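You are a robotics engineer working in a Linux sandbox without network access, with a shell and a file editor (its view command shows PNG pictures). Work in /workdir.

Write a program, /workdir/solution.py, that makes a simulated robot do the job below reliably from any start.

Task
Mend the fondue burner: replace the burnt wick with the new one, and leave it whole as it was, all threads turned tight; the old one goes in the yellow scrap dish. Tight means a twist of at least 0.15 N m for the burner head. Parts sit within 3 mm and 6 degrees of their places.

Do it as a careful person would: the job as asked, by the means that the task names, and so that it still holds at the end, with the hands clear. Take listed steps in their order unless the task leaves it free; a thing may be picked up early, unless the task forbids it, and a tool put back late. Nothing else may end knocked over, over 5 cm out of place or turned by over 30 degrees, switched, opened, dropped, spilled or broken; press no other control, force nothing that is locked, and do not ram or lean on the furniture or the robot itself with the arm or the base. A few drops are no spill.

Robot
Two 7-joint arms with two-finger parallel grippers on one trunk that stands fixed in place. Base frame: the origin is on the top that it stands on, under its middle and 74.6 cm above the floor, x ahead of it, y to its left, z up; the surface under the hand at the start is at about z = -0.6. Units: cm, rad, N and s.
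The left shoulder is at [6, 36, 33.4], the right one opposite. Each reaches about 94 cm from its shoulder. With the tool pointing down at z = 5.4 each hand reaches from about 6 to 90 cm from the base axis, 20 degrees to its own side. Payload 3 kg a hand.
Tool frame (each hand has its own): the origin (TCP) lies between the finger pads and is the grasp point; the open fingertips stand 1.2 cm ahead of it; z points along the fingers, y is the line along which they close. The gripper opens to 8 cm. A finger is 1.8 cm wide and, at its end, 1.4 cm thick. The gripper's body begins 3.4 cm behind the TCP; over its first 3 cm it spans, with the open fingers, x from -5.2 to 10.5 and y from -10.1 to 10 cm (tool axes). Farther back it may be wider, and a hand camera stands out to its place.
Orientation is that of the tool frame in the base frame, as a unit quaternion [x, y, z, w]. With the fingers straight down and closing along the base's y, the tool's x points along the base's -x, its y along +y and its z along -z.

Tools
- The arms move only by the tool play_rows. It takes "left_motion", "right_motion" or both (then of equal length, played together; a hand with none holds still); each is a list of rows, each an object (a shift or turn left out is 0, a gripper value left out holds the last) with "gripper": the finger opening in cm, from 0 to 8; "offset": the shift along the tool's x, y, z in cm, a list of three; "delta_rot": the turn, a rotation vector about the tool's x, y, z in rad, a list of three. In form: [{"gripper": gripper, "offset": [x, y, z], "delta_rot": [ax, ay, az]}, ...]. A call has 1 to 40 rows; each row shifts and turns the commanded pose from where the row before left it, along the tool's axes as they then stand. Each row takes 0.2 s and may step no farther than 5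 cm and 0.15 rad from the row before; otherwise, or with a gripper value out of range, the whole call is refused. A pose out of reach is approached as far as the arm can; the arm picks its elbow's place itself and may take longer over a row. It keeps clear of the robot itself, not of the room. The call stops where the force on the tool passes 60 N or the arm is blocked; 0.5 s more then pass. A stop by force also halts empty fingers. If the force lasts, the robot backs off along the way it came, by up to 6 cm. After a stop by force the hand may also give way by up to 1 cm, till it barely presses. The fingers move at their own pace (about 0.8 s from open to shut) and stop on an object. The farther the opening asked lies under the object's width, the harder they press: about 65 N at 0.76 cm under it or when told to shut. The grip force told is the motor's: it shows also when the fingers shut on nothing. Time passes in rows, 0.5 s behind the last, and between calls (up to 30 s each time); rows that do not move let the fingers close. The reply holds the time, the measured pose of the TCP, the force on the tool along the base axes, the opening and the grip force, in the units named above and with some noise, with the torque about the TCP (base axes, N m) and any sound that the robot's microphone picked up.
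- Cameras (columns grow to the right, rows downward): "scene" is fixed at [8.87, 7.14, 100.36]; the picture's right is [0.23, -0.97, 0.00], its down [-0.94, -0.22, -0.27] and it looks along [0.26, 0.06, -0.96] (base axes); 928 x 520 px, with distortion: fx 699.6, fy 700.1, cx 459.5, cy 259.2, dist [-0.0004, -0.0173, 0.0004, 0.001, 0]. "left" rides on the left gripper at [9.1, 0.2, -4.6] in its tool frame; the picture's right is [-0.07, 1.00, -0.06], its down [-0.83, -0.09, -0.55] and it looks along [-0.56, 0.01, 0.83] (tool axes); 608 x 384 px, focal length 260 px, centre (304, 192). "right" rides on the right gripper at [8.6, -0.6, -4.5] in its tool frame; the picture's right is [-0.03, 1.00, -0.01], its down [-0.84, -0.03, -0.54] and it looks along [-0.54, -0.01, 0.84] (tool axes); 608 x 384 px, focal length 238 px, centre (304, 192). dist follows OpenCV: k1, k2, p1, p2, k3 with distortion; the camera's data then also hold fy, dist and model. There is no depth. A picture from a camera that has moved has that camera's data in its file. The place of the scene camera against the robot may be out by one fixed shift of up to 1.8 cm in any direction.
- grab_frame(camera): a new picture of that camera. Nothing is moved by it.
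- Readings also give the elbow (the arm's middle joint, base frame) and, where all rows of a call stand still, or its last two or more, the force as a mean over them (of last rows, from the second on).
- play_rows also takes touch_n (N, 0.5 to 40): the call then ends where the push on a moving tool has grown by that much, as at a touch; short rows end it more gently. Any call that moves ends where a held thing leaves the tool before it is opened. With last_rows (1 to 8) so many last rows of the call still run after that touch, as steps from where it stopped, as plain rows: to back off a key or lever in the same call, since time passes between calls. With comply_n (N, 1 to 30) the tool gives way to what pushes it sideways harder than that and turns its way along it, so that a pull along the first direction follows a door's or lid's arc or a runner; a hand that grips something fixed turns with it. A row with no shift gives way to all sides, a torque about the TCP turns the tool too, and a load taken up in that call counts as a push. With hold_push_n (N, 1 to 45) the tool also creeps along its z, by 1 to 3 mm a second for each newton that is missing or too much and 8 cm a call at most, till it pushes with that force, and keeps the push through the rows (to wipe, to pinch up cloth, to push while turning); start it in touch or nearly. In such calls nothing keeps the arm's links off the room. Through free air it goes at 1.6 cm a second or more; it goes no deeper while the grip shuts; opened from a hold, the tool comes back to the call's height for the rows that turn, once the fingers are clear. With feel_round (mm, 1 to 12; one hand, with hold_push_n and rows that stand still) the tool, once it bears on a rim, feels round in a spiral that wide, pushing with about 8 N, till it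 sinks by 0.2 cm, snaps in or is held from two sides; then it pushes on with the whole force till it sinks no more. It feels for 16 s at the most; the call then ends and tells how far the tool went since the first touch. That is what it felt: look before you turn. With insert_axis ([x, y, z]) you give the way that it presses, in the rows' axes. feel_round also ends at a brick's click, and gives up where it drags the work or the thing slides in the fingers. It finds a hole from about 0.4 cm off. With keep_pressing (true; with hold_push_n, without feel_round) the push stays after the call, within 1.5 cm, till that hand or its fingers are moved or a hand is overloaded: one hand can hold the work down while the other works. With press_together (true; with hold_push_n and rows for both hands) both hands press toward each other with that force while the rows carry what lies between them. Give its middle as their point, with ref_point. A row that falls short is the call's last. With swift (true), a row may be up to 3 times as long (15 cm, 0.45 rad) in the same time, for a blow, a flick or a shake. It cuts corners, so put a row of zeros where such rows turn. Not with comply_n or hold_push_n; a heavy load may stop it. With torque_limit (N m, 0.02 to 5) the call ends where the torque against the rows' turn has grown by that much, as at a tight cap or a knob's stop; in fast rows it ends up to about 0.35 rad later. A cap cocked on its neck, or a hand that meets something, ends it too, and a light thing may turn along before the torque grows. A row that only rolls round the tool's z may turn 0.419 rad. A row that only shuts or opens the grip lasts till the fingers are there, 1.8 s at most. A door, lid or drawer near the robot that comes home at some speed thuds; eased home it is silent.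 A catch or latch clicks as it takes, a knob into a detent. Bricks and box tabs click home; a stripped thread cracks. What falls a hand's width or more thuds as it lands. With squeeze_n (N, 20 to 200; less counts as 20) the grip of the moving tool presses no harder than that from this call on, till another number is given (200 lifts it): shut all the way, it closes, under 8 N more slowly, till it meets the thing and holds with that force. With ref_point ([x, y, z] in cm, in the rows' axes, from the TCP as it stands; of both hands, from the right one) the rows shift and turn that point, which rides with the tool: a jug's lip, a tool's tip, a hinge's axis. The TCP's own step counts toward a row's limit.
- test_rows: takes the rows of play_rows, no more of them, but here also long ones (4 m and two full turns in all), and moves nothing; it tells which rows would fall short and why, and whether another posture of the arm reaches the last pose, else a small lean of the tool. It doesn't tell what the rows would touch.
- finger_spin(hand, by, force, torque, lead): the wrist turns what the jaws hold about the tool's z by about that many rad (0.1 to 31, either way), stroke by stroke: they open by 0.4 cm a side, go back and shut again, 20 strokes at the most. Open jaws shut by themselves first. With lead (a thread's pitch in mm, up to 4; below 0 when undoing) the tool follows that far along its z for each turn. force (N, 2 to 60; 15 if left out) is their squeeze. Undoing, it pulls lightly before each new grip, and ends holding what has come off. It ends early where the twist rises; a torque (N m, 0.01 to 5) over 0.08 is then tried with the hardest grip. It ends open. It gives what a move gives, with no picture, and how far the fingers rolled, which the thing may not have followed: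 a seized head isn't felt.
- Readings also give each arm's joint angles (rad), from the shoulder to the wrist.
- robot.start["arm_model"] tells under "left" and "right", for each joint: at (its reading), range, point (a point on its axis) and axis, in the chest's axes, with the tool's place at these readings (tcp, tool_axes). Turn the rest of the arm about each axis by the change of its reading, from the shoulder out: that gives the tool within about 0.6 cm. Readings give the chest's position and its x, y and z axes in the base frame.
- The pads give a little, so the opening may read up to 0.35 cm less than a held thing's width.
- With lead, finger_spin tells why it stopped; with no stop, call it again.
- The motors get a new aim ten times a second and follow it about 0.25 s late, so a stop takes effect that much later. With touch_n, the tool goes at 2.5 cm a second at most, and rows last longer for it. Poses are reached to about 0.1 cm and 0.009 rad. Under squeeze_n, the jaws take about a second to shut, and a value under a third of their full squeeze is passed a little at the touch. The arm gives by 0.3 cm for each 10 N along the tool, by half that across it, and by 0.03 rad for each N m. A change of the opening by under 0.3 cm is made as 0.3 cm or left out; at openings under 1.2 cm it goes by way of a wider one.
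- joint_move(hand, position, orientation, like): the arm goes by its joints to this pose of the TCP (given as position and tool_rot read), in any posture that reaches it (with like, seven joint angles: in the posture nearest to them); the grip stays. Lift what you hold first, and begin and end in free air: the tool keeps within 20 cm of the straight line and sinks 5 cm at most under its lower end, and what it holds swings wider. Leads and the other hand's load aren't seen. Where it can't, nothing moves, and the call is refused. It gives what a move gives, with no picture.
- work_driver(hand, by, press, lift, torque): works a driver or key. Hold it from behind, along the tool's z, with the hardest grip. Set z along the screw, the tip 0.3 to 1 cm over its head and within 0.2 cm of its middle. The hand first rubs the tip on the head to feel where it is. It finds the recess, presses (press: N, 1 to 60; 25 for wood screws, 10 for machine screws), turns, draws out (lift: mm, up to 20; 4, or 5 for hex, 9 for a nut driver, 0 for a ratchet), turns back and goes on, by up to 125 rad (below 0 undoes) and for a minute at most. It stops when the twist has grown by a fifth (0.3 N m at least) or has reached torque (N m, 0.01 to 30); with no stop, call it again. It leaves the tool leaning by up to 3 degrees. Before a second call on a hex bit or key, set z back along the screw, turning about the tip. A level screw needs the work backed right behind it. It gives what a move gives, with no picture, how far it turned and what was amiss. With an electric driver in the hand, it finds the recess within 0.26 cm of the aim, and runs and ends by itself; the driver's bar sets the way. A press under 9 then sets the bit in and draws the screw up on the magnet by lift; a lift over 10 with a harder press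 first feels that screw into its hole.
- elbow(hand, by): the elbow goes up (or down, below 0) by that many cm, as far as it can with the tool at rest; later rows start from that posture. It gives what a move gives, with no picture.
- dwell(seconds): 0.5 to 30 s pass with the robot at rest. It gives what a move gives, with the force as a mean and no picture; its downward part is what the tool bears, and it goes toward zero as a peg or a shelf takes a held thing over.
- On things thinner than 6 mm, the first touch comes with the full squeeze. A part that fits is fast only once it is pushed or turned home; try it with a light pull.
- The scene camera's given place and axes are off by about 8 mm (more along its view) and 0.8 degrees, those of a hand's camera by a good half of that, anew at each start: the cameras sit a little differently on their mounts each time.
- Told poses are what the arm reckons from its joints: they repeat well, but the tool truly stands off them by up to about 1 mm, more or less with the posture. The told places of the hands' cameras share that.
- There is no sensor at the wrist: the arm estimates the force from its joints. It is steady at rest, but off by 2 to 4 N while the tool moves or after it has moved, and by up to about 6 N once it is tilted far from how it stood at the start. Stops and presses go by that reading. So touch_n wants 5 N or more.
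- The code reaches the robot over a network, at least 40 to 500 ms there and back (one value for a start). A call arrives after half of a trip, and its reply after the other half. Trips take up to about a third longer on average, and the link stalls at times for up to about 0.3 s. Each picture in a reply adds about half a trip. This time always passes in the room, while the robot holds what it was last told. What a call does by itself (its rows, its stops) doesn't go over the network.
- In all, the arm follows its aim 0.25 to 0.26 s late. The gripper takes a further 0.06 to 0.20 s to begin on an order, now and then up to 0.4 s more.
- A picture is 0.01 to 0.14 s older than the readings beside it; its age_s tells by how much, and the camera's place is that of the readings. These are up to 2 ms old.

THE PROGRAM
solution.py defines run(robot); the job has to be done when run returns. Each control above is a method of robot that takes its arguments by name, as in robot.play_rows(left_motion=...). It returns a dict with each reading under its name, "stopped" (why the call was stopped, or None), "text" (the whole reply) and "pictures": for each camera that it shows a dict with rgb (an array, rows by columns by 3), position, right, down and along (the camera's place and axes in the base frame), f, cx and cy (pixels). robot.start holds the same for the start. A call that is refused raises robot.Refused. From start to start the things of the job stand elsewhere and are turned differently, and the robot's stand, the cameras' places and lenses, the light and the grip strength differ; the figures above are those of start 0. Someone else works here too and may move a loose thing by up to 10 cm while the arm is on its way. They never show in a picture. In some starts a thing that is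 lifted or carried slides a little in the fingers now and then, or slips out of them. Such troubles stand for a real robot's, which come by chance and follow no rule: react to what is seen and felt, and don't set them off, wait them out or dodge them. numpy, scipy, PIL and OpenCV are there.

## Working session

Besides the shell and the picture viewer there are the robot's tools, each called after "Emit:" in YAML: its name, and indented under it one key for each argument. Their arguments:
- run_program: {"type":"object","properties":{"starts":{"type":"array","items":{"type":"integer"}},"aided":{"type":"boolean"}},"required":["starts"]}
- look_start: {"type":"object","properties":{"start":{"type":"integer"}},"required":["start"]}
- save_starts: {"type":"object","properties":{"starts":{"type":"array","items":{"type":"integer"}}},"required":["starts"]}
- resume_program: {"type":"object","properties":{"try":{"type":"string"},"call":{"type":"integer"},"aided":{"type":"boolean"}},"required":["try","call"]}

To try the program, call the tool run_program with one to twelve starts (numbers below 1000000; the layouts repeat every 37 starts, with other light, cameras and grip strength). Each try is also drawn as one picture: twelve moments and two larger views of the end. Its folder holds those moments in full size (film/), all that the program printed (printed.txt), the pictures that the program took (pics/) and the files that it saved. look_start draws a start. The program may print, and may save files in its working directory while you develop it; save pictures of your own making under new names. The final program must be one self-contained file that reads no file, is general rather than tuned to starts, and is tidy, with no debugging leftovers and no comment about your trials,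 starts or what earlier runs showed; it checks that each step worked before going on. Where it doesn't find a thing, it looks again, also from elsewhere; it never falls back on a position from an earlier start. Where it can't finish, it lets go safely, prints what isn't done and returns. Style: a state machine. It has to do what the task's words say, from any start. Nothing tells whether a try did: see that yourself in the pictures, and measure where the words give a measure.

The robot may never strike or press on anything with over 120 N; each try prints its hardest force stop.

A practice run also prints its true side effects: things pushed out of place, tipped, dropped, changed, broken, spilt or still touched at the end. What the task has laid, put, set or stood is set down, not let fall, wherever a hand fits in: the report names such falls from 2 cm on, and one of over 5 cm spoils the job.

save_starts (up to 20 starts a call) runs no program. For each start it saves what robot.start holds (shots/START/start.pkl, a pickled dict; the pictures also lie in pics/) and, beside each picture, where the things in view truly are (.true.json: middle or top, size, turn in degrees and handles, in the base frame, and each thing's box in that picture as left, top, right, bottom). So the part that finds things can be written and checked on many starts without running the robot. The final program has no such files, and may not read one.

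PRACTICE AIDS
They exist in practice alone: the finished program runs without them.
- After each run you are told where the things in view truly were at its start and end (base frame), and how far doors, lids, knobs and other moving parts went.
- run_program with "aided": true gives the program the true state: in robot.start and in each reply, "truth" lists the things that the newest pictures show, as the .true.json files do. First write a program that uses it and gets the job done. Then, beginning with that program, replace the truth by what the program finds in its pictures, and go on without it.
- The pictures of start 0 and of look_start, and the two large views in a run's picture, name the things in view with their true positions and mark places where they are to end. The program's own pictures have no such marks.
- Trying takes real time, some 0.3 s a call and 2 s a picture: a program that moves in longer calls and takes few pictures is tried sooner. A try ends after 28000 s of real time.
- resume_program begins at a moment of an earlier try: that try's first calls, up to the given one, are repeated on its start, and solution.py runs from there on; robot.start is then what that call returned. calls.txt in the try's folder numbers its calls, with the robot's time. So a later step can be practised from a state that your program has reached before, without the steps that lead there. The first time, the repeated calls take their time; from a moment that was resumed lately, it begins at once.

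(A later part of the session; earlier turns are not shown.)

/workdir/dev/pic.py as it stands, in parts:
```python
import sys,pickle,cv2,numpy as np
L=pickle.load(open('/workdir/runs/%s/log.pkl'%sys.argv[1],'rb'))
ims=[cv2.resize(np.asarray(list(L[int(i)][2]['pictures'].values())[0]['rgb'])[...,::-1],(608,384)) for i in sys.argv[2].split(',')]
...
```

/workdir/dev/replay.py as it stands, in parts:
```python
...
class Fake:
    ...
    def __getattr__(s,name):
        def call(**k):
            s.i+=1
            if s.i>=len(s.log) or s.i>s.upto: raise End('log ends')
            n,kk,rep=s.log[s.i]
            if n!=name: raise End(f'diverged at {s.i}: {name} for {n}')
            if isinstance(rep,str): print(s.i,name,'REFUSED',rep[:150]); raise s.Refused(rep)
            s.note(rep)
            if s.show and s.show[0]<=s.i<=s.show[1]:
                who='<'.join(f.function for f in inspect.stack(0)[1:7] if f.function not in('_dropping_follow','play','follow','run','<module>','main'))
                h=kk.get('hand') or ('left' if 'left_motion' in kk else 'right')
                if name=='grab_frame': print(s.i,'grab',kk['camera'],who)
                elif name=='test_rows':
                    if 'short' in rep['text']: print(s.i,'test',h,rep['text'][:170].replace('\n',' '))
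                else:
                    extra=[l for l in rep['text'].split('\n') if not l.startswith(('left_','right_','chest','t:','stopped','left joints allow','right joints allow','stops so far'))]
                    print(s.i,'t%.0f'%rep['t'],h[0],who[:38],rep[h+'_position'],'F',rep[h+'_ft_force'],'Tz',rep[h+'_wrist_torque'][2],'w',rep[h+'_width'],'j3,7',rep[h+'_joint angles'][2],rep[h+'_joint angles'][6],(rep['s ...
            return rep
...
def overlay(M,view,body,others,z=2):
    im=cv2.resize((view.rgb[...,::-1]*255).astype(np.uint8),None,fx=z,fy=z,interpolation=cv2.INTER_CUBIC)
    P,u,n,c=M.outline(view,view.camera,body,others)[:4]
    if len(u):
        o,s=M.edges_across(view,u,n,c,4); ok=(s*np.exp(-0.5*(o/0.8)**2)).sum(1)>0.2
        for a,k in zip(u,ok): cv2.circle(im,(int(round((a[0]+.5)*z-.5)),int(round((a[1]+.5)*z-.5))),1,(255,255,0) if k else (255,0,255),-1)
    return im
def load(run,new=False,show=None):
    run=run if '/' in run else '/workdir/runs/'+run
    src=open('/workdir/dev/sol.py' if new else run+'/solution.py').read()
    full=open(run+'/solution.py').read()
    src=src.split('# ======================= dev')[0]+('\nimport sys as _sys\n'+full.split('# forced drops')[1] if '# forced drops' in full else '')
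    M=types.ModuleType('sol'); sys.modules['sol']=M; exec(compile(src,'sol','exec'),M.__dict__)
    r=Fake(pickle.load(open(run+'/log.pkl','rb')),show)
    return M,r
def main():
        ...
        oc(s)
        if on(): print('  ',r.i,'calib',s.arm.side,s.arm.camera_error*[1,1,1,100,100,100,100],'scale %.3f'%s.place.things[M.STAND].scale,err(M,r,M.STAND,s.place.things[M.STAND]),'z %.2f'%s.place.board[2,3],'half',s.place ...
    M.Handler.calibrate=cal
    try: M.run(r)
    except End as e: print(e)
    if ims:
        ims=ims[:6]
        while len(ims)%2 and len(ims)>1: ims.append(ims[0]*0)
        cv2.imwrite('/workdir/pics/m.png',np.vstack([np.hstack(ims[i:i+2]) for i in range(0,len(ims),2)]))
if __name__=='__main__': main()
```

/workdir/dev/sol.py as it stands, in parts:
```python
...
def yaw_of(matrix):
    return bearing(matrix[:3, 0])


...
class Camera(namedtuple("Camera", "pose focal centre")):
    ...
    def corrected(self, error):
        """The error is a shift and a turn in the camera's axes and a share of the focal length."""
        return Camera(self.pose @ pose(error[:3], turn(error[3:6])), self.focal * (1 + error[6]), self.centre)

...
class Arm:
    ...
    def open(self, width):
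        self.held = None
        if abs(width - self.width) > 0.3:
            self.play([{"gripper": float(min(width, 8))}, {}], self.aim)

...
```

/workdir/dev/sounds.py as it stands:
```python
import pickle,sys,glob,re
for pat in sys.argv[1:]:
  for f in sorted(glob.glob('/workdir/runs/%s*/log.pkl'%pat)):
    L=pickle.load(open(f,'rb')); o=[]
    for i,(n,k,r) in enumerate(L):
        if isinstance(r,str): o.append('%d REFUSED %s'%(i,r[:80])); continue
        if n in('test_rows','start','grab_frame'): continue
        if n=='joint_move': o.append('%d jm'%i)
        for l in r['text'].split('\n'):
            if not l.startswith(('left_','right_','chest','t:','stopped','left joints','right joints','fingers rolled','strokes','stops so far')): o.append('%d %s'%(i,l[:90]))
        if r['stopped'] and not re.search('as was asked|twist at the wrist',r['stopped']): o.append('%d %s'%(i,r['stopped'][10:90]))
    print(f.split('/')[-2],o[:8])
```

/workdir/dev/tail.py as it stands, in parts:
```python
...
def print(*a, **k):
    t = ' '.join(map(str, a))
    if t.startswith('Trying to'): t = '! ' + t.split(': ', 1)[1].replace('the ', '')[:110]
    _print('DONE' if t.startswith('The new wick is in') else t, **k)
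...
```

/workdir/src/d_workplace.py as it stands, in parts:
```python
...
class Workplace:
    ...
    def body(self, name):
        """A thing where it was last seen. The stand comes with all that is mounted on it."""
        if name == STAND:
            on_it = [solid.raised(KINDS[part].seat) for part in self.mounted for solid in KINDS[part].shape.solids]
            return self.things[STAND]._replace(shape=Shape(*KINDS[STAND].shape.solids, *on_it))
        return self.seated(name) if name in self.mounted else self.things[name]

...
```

Emit:
run_program:
  starts: [105,109,114,115,116,117,118,119,120,121,122,123]

```text
start 105: the program ran to its end; ended at 817 s after 434 calls; force stops 0; side effects: none; picture: runs/040_start105/film.png
truly, at the start (base frame, cm): new wick middle [22.2, 19.5, 0.4], turned -15.0 degrees; snuffer middle [32.7, -1.4, 6.8], turned -104.0 degrees; pot support middle [33.8, -1.6, 9.0], turned -104.0 degrees; burner head middle [32.7, -1.4, 4.4], turned -104.0 degrees; yellow scrap dish top [40.7, 20.4, 0.5], turned -105.0 degrees; fondue burner leaflet middle [61.4, 2.8, 12.3], turned -103.0 degrees; scrap dish middle [40.7, 20.4, 1.2], turned 75.0 degrees; burner stand middle [32.7, -1.4, 4.8], turned -104.0 degrees; green work board middle [32.7, -1.4, -0.4], turned -104.0 degrees
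truly, at the end (base frame, cm): snuffer middle [32.6, -1.1, 6.8], turned -62.0 degrees; pot support middle [33.6, -1.5, 9.0], turned -112.0 degrees; burner head middle [32.7, -1.1, 4.4], turned 13.0 degrees; burnt wick middle [40.4, 20.8, 1.9], turned -30.0 degrees; yellow scrap dish top [40.7, 20.4, 0.5], turned -105.0 degrees
tight 16 0.13 16 15 15 22 51 63
DONE
calls 435 cpu 51

start 109: the program ran to its end; ended at 802 s after 431 calls; force stops 0; side effects: none; picture: runs/040_start109/film.png
truly, at the start (base frame, cm): new wick middle [28.5, 22.0, 2.1], turned -27.0 degrees; snuffer middle [33.4, 0.2, 7.6], turned -104.0 degrees; pot support middle [34.5, -0.1, 10.0], turned -104.0 degrees; burner head middle [33.4, 0.2, 5.1], turned -104.0 degrees; yellow scrap dish top [40.8, 24.1, 1.0], turned -97.0 degrees; fondue burner leaflet middle [64.2, 8.4, 12.8], turned -105.0 degrees; scrap dish middle [40.8, 24.1, 1.7], turned 83.0 degrees
truly, at the end (base frame, cm): snuffer middle [33.3, 0.1, 7.6], turned -65.0 degrees; pot support middle [34.5, -0.2, 10.0], turned -105.0 degrees; burner head middle [33.3, 0.1, 5.1], turned 72.0 degrees; burnt wick middle [40.7, 24.2, 2.5], turned -27.0 degrees; yellow scrap dish top [40.8, 24.1, 1.0], turned -97.0 degrees
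tight 27 -0.03 14 21 45 50 62 69
DONE
calls 432 cpu 61

start 114: the program ran to its end; ended at 792 s after 469 calls; force stops 0; side effects: none; picture: runs/040_start114/film.png
truly, at the start (base frame, cm): new wick middle [27.7, 25.7, 1.7], turned 9.0 degrees; snuffer middle [33.6, 0.8, 6.9], turned -103.0 degrees; pot support middle [34.6, 0.5, 9.1], turned -103.0 degrees; burner head middle [33.6, 0.8, 4.5], turned -103.0 degrees; yellow scrap dish top [39.4, 24.3, 0.7], turned -91.0 degrees; fondue burner leaflet middle [63.8, 7.4, 12.4], turned -99.0 degrees; scrap dish middle [39.4, 24.3, 1.3], turned 89.0 degrees; burner stand middle [33.6, 0.8, 4.9], turned -103.0 degrees; green work board middle [33.6, 0.8, -0.3], turned -103.0 degrees
truly, at the end (base frame, cm): snuffer middle [33.7, 0.6, 6.9], turned -54.0 degrees; pot support middle [34.8, 0.4, 9.1], turned -104.0 degrees; burner head middle [33.7, 0.7, 4.5], turned 146.0 degrees; burnt wick middle [39.5, 24.2, 2.1], turned -70.0 degrees; yellow scrap dish top [39.4, 24.3, 0.7], turned -91.0 degrees
tight 55 0.12 38 43 45 56 58 65
DONE
calls 470 cpu 48

start 115: the program ran to its end; ended at 908 s after 492 calls; force stops 0; side effects: none; picture: runs/040_start115/film.png
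truly, at the start (base frame, cm): new wick middle [12.3, 18.3, 0.6], turned -27.0 degrees; snuffer middle [29.1, 1.8, 7.3], turned -89.0 degrees; pot support middle [30.2, 1.9, 9.7], turned -89.0 degrees; burner head middle [29.1, 1.8, 4.8], turned -89.0 degrees; yellow scrap dish top [30.2, 26.7, 0.7], turned 6.0 degrees; fondue burner leaflet middle [58.3, 10.9, 12.4], turned -89.0 degrees; scrap dish middle [30.2, 26.7, 1.4], turned -174.0 degrees
truly, at the end (base frame, cm): snuffer middle [29.0, 1.9, 7.3], turned -79.0 degrees; pot support middle [30.2, 1.9, 9.7], turned -89.0 degrees; burner head middle [29.1, 1.8, 4.8], turned 45.0 degrees; burnt wick middle [30.4, 26.6, 2.2], turned -70.0 degrees; yellow scrap dish top [30.2, 26.7, 0.7], turned 6.0 degrees
tight 42 -0.13 24 27 27 37 52 63
DONE
calls 493 cpu 56

start 116: the program ran to its end; ended at 866 s after 486 calls; force stops 0; side effects: none; picture: runs/040_start116/film.png
truly, at the start (base frame, cm): new wick middle [27.8, 16.7, 1.9], turned 157.0 degrees; snuffer middle [33.6, -1.8, 7.3], turned -101.0 degrees; pot support middle [34.7, -2.0, 9.6], turned -101.0 degrees; burner head middle [33.6, -1.8, 4.8], turned -101.0 degrees; yellow scrap dish top [41.2, 20.1, 0.8], turned -119.0 degrees; fondue burner leaflet middle [63.6, 9.6, 12.6], turned -107.0 degrees; scrap dish middle [41.2, 20.1, 1.5], turned 61.0 degrees; burner stand middle [33.6, -1.8, 5.3], turned -101.0 degrees
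truly, at the end (base frame, cm): snuffer middle [33.2, -1.4, 7.3], turned -81.0 degrees; pot support middle [34.3, -1.6, 9.6], turned -102.0 degrees; burner head middle [33.2, -1.4, 4.8], turned 59.0 degrees; burnt wick middle [41.2, 20.1, 2.3], turned -49.0 degrees; yellow scrap dish top [41.3, 20.1, 0.8], turned -119.0 degrees
! snuffer does not come free.
tight 51 -0.14 35 45 49 47 62 75
DONE
calls 487 cpu 69

start 117: the program ran to its end; ended at 1008 s after 515 calls; force stops 0; side effects: none; picture: runs/040_start117/film.png
truly, at the start (base frame, cm): new wick middle [23.6, 22.8, 2.0], turned -147.0 degrees; snuffer middle [29.4, -1.8, 7.2], turned -96.0 degrees; pot support middle [30.5, -1.9, 9.4], turned -96.0 degrees; burner head middle [29.4, -1.8, 4.8], turned -96.0 degrees; yellow scrap dish top [33.7, 21.0, 0.9], turned -98.0 degrees; fondue burner leaflet middle [56.7, -0.5, 12.7], turned -99.0 degrees; scrap dish middle [33.7, 21.0, 1.6], turned 82.0 degrees; burner stand middle [29.4, -1.8, 5.2], turned -96.0 degrees; green work board middle [29.4, -1.8, 0.0], turned -96.0 degrees
truly, at the end (base frame, cm): snuffer middle [29.5, -1.8, 7.2], turned -65.0 degrees; pot support middle [30.6, -2.1, 9.4], turned -101.0 degrees; burner head middle [29.5, -1.8, 4.8], turned 160.0 degrees; burnt wick middle [33.5, 20.8, 2.3], turned -90.0 degrees; yellow scrap dish top [33.7, 20.9, 0.9], turned -98.0 degrees
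tight 44 -0.0 52 48 46 59 58 70
! pot support is no longer where it was.
DONE
calls 516 cpu 69

start 118: the program ran to its end; ended at 941 s after 474 calls; force stops 0; side effects: none; picture: runs/040_start118/film.png
truly, at the start (base frame, cm): new wick middle [18.1, 15.9, 2.0], turned -154.0 degrees; snuffer middle [29.6, -3.1, 7.4], turned -95.0 degrees; pot support middle [30.7, -3.2, 9.7], turned -95.0 degrees; burner head middle [29.6, -3.1, 4.9], turned -95.0 degrees; yellow scrap dish top [29.8, 16.4, 1.0], turned -65.0 degrees; fondue burner leaflet middle [58.0, 1.0, 12.7], turned -97.0 degrees; scrap dish middle [29.8, 16.4, 1.7], turned 115.0 degrees; burner stand middle [29.6, -3.1, 5.4], turned -95.0 degrees; green work board middle [29.6, -3.1, 0.0], turned -95.0 degrees
truly, at the end (base frame, cm): snuffer middle [29.8, -3.2, 7.4], turned -87.0 degrees; pot support middle [30.9, -3.3, 9.7], turned -95.0 degrees; burner head middle [29.7, -3.1, 4.9], turned -140.0 degrees; burnt wick middle [29.7, 16.5, 2.4], turned -90.0 degrees; yellow scrap dish top [29.8, 16.3, 1.0], turned -65.0 degrees
tight 37 -0.01 52 46 41 38 56 66
DONE
calls 475 cpu 74

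start 119: the program ran to its end; ended at 808 s after 450 calls; force stops 0; side effects: none; picture: runs/040_start119/film.png
truly, at the start (base frame, cm): new wick middle [24.0, 27.4, 2.0], turned 141.0 degrees; snuffer middle [34.7, 5.1, 7.4], turned -83.0 degrees; pot support middle [35.9, 5.2, 9.7], turned -83.0 degrees; burner head middle [34.7, 5.1, 5.0], turned -83.0 degrees; yellow scrap dish top [32.5, 30.5, 1.0], turned -65.0 degrees; fondue burner leaflet middle [60.5, 28.5, 12.7], turned -86.0 degrees; scrap dish middle [32.5, 30.5, 1.7], turned 115.0 degrees; burner stand middle [34.7, 5.1, 5.4], turned -83.0 degrees; green work board middle [34.7, 5.1, 0.0], turned -83.0 degrees
truly, at the end (base frame, cm): snuffer middle [34.8, 4.9, 7.4], turned -115.0 degrees; pot support middle [35.9, 5.1, 9.7], turned -84.0 degrees; burner head middle [34.8, 5.0, 5.0], turned 70.0 degrees; burnt wick middle [32.6, 30.5, 2.4], turned -50.0 degrees; yellow scrap dish top [32.5, 30.5, 1.0], turned -65.0 degrees
! burner head slipped out of fingers.
tight 21 -0.11 22 31 33 31 54 78
DONE
calls 451 cpu 52

start 120: the program ran to its end; ended at 845 s after 484 calls; force stops 0; side effects: none; picture: runs/040_start120/film.png
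truly, at the start (base frame, cm): new wick middle [19.8, 18.4, 2.4], turned -174.0 degrees; snuffer middle [28.2, 0.6, 7.9], turned -91.0 degrees; pot support middle [29.3, 0.6, 10.3], turned -91.0 degrees; burner head middle [28.2, 0.6, 5.4], turned -91.0 degrees; yellow scrap dish top [29.7, 24.3, 1.3], turned -85.0 degrees; fondue burner leaflet middle [55.6, 12.3, 13.1], turned -92.0 degrees; scrap dish middle [29.7, 24.3, 2.0], turned 95.0 degrees
truly, at the end (base frame, cm): snuffer middle [28.4, 0.7, 7.9], turned -93.0 degrees; pot support middle [29.5, 0.6, 10.3], turned -91.0 degrees; burner head middle [28.4, 0.7, 5.4], turned 87.0 degrees; burnt wick middle [29.7, 24.2, 2.8], turned -70.0 degrees; yellow scrap dish top [29.7, 24.3, 1.3], turned -85.0 degrees
! pictures of burner do not agree.
tight 31 -0.02 29 33 42 39 37 72
DONE
calls 485 cpu 63

start 121: the program ran to its end; ended at 920 s after 540 calls; force stops 0; side effects: none; picture: runs/040_start121/film.png
truly, at the start (base frame, cm): new wick middle [16.6, 25.3, 2.5], turned 141.0 degrees; snuffer middle [23.1, 5.6, 7.8], turned -98.0 degrees; pot support middle [24.2, 5.5, 10.0], turned -98.0 degrees; burner head middle [23.1, 5.6, 5.4], turned -98.0 degrees; yellow scrap dish top [30.1, 29.1, 1.5], turned -96.0 degrees; fondue burner leaflet middle [52.9, 15.6, 13.2], turned -101.0 degrees; burner stand middle [23.1, 5.6, 5.8], turned -98.0 degrees; green work board middle [23.1, 5.6, 0.5], turned -98.0 degrees; scrap dish middle [30.1, 29.1, 2.1], turned 84.0 degrees
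truly, at the end (base frame, cm): snuffer middle [23.0, 5.6, 7.8], turned 31.0 degrees; pot support middle [24.2, 5.3, 10.0], turned -99.0 degrees; burner head middle [23.1, 5.5, 5.4], turned 148.0 degrees; burnt wick middle [30.1, 29.2, 2.9], turned -91.0 degrees; yellow scrap dish top [30.1, 29.1, 1.5], turned -96.0 degrees
tight 74 0.13 56 53 44 46 42 39
DONE
calls 541 cpu 79

start 122: the program ran to its end; ended at 944 s after 465 calls; force stops 0; side effects: none; picture: runs/040_start122/film.png
truly, at the start (base frame, cm): new wick middle [23.8, 21.2, 1.8], turned 144.0 degrees; snuffer middle [32.4, 3.5, 7.0], turned -95.0 degrees; pot support middle [33.5, 3.4, 9.2], turned -95.0 degrees; burner head middle [32.4, 3.5, 4.7], turned -95.0 degrees; yellow scrap dish top [36.6, 29.5, 0.8], turned 59.0 degrees; fondue burner leaflet middle [62.2, 20.8, 12.6], turned -94.0 degrees; scrap dish middle [36.6, 29.5, 1.5], turned -121.0 degrees
truly, at the end (base frame, cm): snuffer middle [32.5, 3.4, 7.0], turned -94.0 degrees; pot support middle [33.5, 3.3, 9.2], turned -95.0 degrees; burner head middle [32.4, 3.5, 4.7], turned 111.0 degrees; burnt wick middle [36.6, 29.5, 2.2], turned -90.0 degrees; yellow scrap dish top [36.6, 29.5, 0.8], turned 59.0 degrees
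! pot support slipped out of fingers.
tight 31 0.1 38 39 41 37 53 66
! pot support is no longer where it was.
DONE
calls 466 cpu 77

start 123: the program ran to its end; ended at 908 s after 459 calls; force stops 0; side effects: none; picture: runs/040_start123/film.png
truly, at the start (base frame, cm): new wick middle [19.8, 23.0, 2.5], turned 171.0 degrees; snuffer middle [32.7, 7.9, 7.9], turned -85.0 degrees; pot support middle [33.8, 8.0, 10.3], turned -85.0 degrees; burner head middle [32.7, 7.9, 5.5], turned -85.0 degrees; yellow scrap dish top [34.9, 29.5, 1.4], turned 87.0 degrees; burner stand middle [32.7, 7.9, 5.9], turned -85.0 degrees; fondue burner leaflet middle [55.1, 34.6, 13.1], turned -85.0 degrees; green work board middle [32.7, 7.9, 0.5], turned -85.0 degrees; scrap dish middle [34.9, 29.5, 2.1], turned -93.0 degrees
truly, at the end (base frame, cm): snuffer middle [32.8, 7.8, 7.9], turned -116.0 degrees; pot support middle [34.0, 7.9, 10.3], turned -86.0 degrees; burner head middle [32.8, 7.8, 5.5], turned 104.0 degrees; burnt wick middle [35.0, 29.6, 2.9], turned -90.0 degrees; yellow scrap dish top [34.9, 29.6, 1.4], turned 87.0 degrees; fondue burner leaflet middle [55.1, 34.6, 13.1], turned -85.0 degrees
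tight 59 -0.13 42 54 54 55 61 70
DONE
calls 460 cpu 50
```

```bash
cd /workdir && export OMP_NUM_THREADS=1 OPENBLAS_NUM_THREADS=1; python dev/sounds.py 040 | grep -v "\[\]" | cut -c1-200
(for s in 116 117; do python dev/replay.py 040_start$s | grep ">>>" | grep Trying | sed "s/^/$s/"; done > /tmp/c1.txt & for s in 120 122; do python dev/replay.py 040_start$s | grep Trying | sed "s/^/$s/"; done > /tmp/c2.txt & wait); cat /tmp/c1.txt /tmp/c2.txt
```

```text
040_start116 ['415 jm']
040_start117 ['426 jm']
040_start118 ['473 jm']
040_start119 ['204  row 5 (left hand): the held thing left the tool; the commanded pose is now the ']
040_start120 ['344 the left tool went since the first touch: [-0.07, -0.01, -0.51]', '344  row 3 (left hand): it sank and bears again, or is held from two sides; the comm']
040_start122 ['61  row 9 (left hand): the held thing left the tool; the commanded pose is now the ']
116   >>> 83 Trying to lift off the snuffer: the snuffer does not come free.
117   >>> 469 Trying to put the pot support back: the pot support is no longer where it was.
120   >>> 18 Trying to find the burner, the dish and the new wick: the pictures of the burner do not agree.
122   >>> 61 Trying to lift off the pot support: the pot support slipped out of the fingers.
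122   >>> 420 Trying to put the pot support back: the pot support is no longer where it was.
```

```bash
cd /workdir && python dev/replay.py 040_start116 -c 77,86 | cut -c1-150; python dev/replay.py 040_start120 -c 338,346 | cut -c1-150 | tail -9; cat > /tmp/t5.py <<'E'
import sys; sys.path.insert(0,'/workdir/dev')
from replay import *
M,r=load('040_start120'); r.upto=30; of=M.fit; ims=[]
def fit(views,body,others,*a,**k):
    m=of(views,body,others,*a,**k)
    if len(views)==5:
        print(r.i,body.position,'%.2f'%M.yaw_of(body.pose),'->',m.body.position,'%.2f'%M.yaw_of(m.body.pose),m.body.scale,m.score,m.camera_error)
        if not ims:
            for v in views[::4]:
                v=copy.copy(v); v.camera=v.camera.corrected(m.camera_error); ims.append(overlay(M,v,m.body,[],1))
    return m
M.fit=fit
try: M.run(r)
except End: pass
for run,cs in (('040_start117',469),('040_start122',420)):
    L=pickle.load(open('/workdir/runs/%s/log.pkl'%run,'rb')); g=[i for i,l in enumerate(L) if l[0]=='grab_frame']; k=g.index(cs)
    for i in (g[k-1],g[k+1]): ims.append(np.asarray(list(L[i][2]['pictures'].values())[0]['rgb'])[...,::-1])
cv2.imwrite('/workdir/pics/m.png',np.vstack([np.hstack(ims[i:i+2]) for i in range(0,len(ims),2)]))
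E
python /tmp/t5.py
```

```text
77 t135 l move<travel<hover_over<grasp [33.61, -1.75, 12.78] F [1.3, 0.9, -0.9] Tz -0.02 w 3.2 j3,7 0.482 -1.244  
78 t137 l feel_to<close_on<grasp<pick_up [33.63, -1.77, 9.99] F [0.1, 0.1, 0.0] Tz 0.16 w 3.2 j3,7 0.44 -1.18  
79 t140 l feel_to<close_on<grasp<pick_up [33.64, -1.79, 8.81] F [0.1, 0.4, 0.0] Tz 0.13 w 3.2 j3,7 0.417 -1.154  
80 t142 l shut<close_on<grasp<pick_up<remove_snu [33.63, -1.79, 8.82] F [0.2, 0.4, 0.1] Tz 0.16 w 1.35 j3,7 0.417 -1.154  
81 t145 l lift<pick_up<remove_snuffer [33.57, -1.73, 11.95] F [0.8, -0.1, -13.3] Tz -0.25 w 1.35 j3,7 0.476 -1.222  
82 t146 l feel_to<lift<pick_up<remove_snuffer [33.59, -1.75, 10.54] F [1.1, 0.0, -0.8] Tz -0.04 w 1.35 j3,7 0.456 -1.19 row 5 (left hand): TOUCH 
83 t150 l feel_to<lift<pick_up<remove_snuffer [33.63, -1.77, 10.0] F [0.7, 0.0, -0.9] Tz -0.05 w 1.35 j3,7 0.445 -1.178 row 12 (left hand): TOUCH 
   >>> 83 Trying to lift off the snuffer: the snuffer does not come free.
84 t151 l open<back_away<safely [33.64, -1.77, 9.97] F [0.7, 0.3, -0.6] Tz 0.07 w 2.35 j3,7 0.445 -1.176  
85 t153 l move<back_away<safely [33.59, -1.73, 12.82] F [1.3, 0.8, -1.4] Tz -0.27 w 2.35 j3,7 0.487 -1.229  
86 t154 l move<back_away<safely [33.58, -1.82, 13.22] F [1.1, 0.7, -1.7] Tz -0.13 w 2.35 j3,7 0.497 -1.25  
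log ends
339 t580 l feel_to<lower_onto_seat<fit_head [28.35, 0.69, 8.83] F [0.6, 0.1, 1.9] Tz -0.06 w 2.57 j3,7 0.262 -0.997 row 13 (left hand): TOUCH 
340 t581 l feel_to<lower_onto_seat<fit_head [28.35, 0.69, 8.83] F [0.5, 0.0, 1.6] Tz -0.05 w 2.57 j3,7 0.262 -0.997  
341 t582 l feel_to<lower_onto_seat<fit_head [28.35, 0.7, 8.83] F [0.7, 0.7, 2.1] Tz -0.11 w 2.57 j3,7 0.262 -0.997 row 3 (left hand): TOUCH 
342 t583 l feel_to<lower_onto_seat<fit_head [28.35, 0.7, 8.83] F [1.1, -0.5, 1.4] Tz -0.07 w 2.57 j3,7 0.264 -1.007  
343 t584 l feel_to<lower_onto_seat<fit_head [28.36, 0.7, 8.83] F [0.2, 0.4, 1.1] Tz -0.04 w 2.57 j3,7 0.264 -1.005 row 3 (left hand): TOUCH 
344 t588 l feel_round<lower_onto_seat<fit_head [28.27, 0.69, 8.31] F [0.9, -0.8, 2.2] Tz -0.12 w 2.54 j3,7 0.255 -0.988 row 3 (left hand): it sank and
345 t652 l spin<run_down<fit_head [28.3, 0.72, 7.79] F [0.9, 0.0, -0.1] Tz -0.11 w 3.94 j3,7 0.517 -1.276 the twist at the wrist rose to the torque as
346 t654 l open<let_go<fit_head [28.3, 0.72, 7.79] F [0.9, -0.1, 0.0] Tz -0.09 w 4.94 j3,7 0.517 -1.276  
log ends
18 [28.    0.    0.95] -1.05 -> [28.24  0.61  0.85] -0.94 1.0286337473652236 0.5160680529300568 [-0.47  0.62 -0.12 -0.01 -0.   -0.   -0.  ]
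18 [28.   -0.5   0.95] -0.52 -> [28.24  0.6   0.85] -0.46 1.0285311921250406 0.5383333333333333 [-0.47  0.61 -0.11 -0.01 -0.   -0.   -0.  ]
18 [28.    0.    0.95] 0.70 -> [28.24  0.61  0.87] 0.73 1.0284450213116942 0.5148861646234676 [-0.47  0.63 -0.14 -0.01 -0.   -0.   -0.  ]
Trying to find the burner, the dish and the new wick: the pictures of the burner do not agree.
```

View /workdir/pics/m.png

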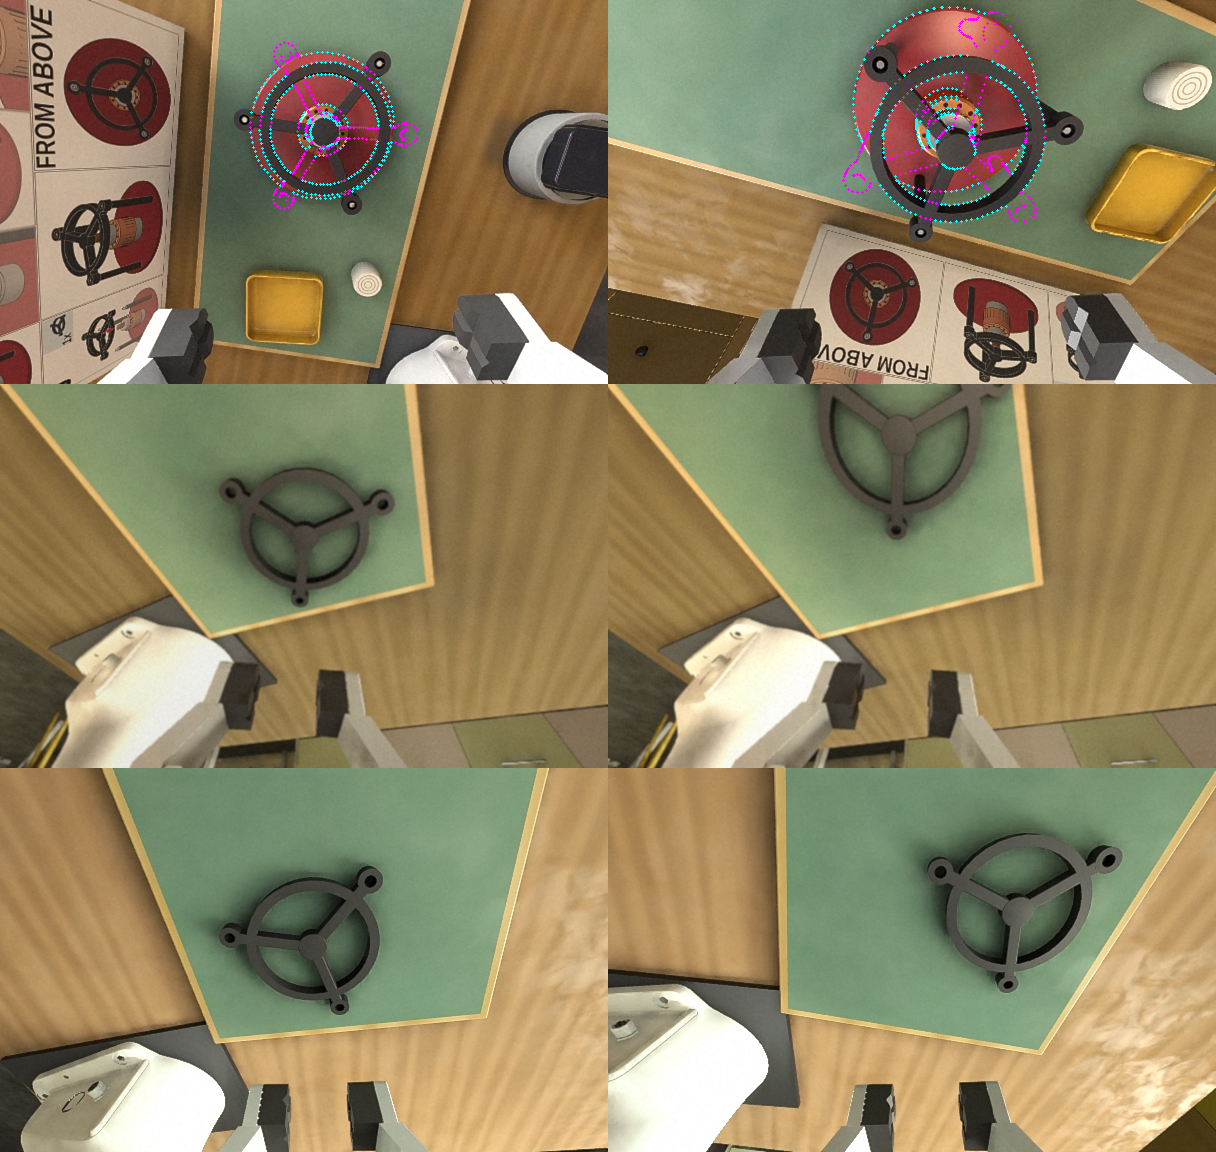

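```bash
cd /workdir && python - <<'E'
import pickle,glob,numpy as np
out=[];seat=[]
for f in sorted(glob.glob('/workdir/runs/0[234]*/log.pkl')):
    L=pickle.load(open(f,'rb')); z0=None
    for i,(n,k,r) in enumerate(L[:-1]):
        if n=='play_rows' and not isinstance(r,str):
            h='left' if 'left_motion' in k else 'right'
            if z0 is None and k.get('squeeze_n')==30 and L[i+1][0]=='play_rows':
                out.append('%s:%.0f'%(f.split('/')[-2][9:],L[i+1][2][h+'_ft_force'][2])); z0=r[h+'_position'][2]; p0=r[h+'_position']; i0=i
            elif z0 and i>i0+150 and 'gripper' in k[h+'_motion'][0] and 2.1<k[h+'_motion'][0]['gripper']<2.5 and abs(r[h+'_position'][2]-z0)<1.5:
                seat.append('%.2f/%.0f'%(L[i-1][2][h+'_position'][2]-z0,L[i-1][2][h+'_ft_force'][2]))
print(' '.join(out)); print(' '.join(seat))
L=pickle.load(open('/workdir/runs/040_start116/log.pkl','rb'))
for i in (81,82): print(L[i][2]['text'][:900])
E
cat > solution.py <<'E'
import cv2, numpy as np
def run(robot):
    r = robot.grab_frame(camera="left")
    cv2.imwrite('look.png', np.asarray(r['pictures']['left']['rgb'])[..., ::-1])
    print([(t['name'], t.get('tilt'), t.get('centre')) for t in r['truth'] if t['name'] in ('burner head', 'burner stand', 'snuffer')])
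    for _ in range(4): print(robot.dwell(seconds=0.5)['left_ft_force'])
E
```

```text
10:-2 17:-0 19:1 33:-1 4:-1 16:0 17:-0 2:2 22:0 26:-1 29:-0 3:-0 41:2 12:1 21:0 30:-0 32:-1 41:-3 54:-1 63:-0 8:1 1:1 5:-2 57:-1 6:-0 7:0 101:-0 1:3 101:-0 11:2 33:-2 57:-2 7:-1 102:0 103:-1 104:0 105:-0 106:0 107:0 108:-0 109:-1 110:-2 111:0 112:-2 113:-2 105:-0 109:-1 114:-0 115:-1 116:-13 117:-0 118:-1 119:-2 120:0 121:0 122:0 123:0
-0.09/-0 -0.12/1 -0.01/-0 -0.16/0 -0.15/-0 -0.03/-1 -0.11/3 -0.33/-0 0.06/1 -0.07/2 -0.12/3 -0.19/1 0.05/2 -0.38/6 -0.01/2 0.06/1 -0.26/0 -0.14/-1 -0.04/2 -0.16/1 -0.14/3 -0.10/-1 0.00/3 -0.10/-1 0.03/-1 -0.01/2 -0.15/2 -0.20/-0 -0.22/0 -0.10/0 -0.13/-0 -0.15/-0 -0.16/1 -0.19/-0 -0.06/1 0.11/1 0.00/-0 -0.08/1 -0.07/1 -0.02/1 -0.06/1 -0.11/0 -0.06/2 0.06/-1 -0.22/-1 0.01/1 -0.14/1 -0.02/2 -0.31/2
t: 144.6
left_position: [33.57, -1.73, 11.95]
left_tool_rot: [0.911, 0.413, -0.001, 0.001]
left_ft_force: [0.8, -0.1, -13.3]
left_wrist_torque: [-0.07, 0.06, -0.25]
left_width: 1.35
left_grip_force: 26.6
left_joint angles: [0.438, 0.185, 0.476, 2.51, -0.18, 0.473, -1.222]
left_elbow: [16.21, 27.12, 63.09]
right_position: [38.41, -55.81, 43.96]
right_tool_rot: [-0.124, 0.992, 0.001, 0.001]
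right_ft_force: [2.9, 0.7, -1.2]
right_wrist_torque: [-0.05, 0.29, -0.02]
right_width: 8.0
right_grip_force: 0.0
right_joint angles: [0.007, -0.641, -0.431, 2.339, -0.253, 1.401, -0.552]
right_elbow: [-6.82, -39.5, 63.22]
left joints allow a turn about the tool's z of: [2.967, -3.491]
chest position: [-0.01, -0.01, 33.41]
chest axes: [[1.0, 0.0, -0.0001], [0.0, 1.0, 0.0], [0.0001, 0.0, 1.0]]
t: 146.5
left_position: [33.59, -1.75, 10.54]
left_tool_rot: [0.911, 0.413, -0.002, -0.001]
left_ft_force: [1.1, 0.0, -0.8]
left_wrist_torque: [0.04, 0.09, -0.04]
left_width: 1.35
left_grip_force: 26.9
left_joint angles: [0.452, 0.229, 0.456, 2.503, -0.225, 0.445, -1.19]
left_elbow: [17.41, 26.5, 62.49]
right_position: [38.41, -55.81, 43.96]
right_tool_rot: [-0.124, 0.992, 0.001, 0.001]
right_ft_force: [2.9, 0.8, -1.3]
right_wrist_torque: [-0.05, 0.29, -0.01]
right_width: 8.0
right_grip_force: 0.0
right_joint angles: [0.007, -0.641, -0.431, 2.34, -0.253, 1.401, -0.552]
right_elbow: [-6.82, -39.5, 63.22]
left joints allow a turn about the tool's z of: [2.967, -3.491]
chest position: [-0.01, -0.01, 33.41]
chest axes: [[1.0, 0.0, 0.0], [0.0, 1.0, 0.0], [0.0, 0.0, 1.0]]
stopped in row 5 (left hand): the force on the tool changed by as much as was asked; the commanded pose now lies on the row
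```

Emit:
resume_program:
  try: "040_start116"
  call: 81
  aided: true

```text
start 116: the program ran to its end; ended at 149 s after 5 calls; force stops 0; side effects: fb snuffer is still touched; picture: runs/041_start116/film.png
truly, at the start (base frame, cm): new wick middle [27.8, 16.7, 1.9], turned 157.0 degrees; snuffer middle [33.6, -1.8, 7.3], turned -101.0 degrees; pot support middle [34.7, -2.0, 9.6], turned -101.0 degrees; burner head middle [33.6, -1.8, 4.8], turned -101.0 degrees; yellow scrap dish top [41.2, 20.1, 0.8], turned -119.0 degrees; fondue burner leaflet middle [63.6, 9.6, 12.6], turned -107.0 degrees; scrap dish middle [41.2, 20.1, 1.5], turned 61.0 degrees; burner stand middle [33.6, -1.8, 5.3], turned -101.0 degrees
truly, at the end (base frame, cm): new wick middle [27.8, 16.7, 1.9], turned 157.0 degrees; snuffer middle [33.6, -1.8, 10.8], turned -101.0 degrees; pot support middle [33.1, -25.2, 1.0], turned -90.0 degrees; burner head middle [32.3, -0.7, 4.8], turned -101.0 degrees; burner stand middle [32.3, -0.7, 5.3], turned -101.0 degrees; green work board middle [33.6, -1.8, -0.1], turned -101.0 degrees; fondue burner leaflet middle [63.6, 9.6, 12.6], turned -107.0 degrees
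[('snuffer', 3, [33.6, -1.8, 10.4]), ('burner head', 15, [33.1, -1.4, 6.9]), ('burner stand', 15, [33.2, -1.5, 7.3])]
[1.4, -0.3, -0.8]
[1.4, -0.3, -0.8]
[1.4, -0.3, -0.7]
[1.4, -0.3, -0.8]
```

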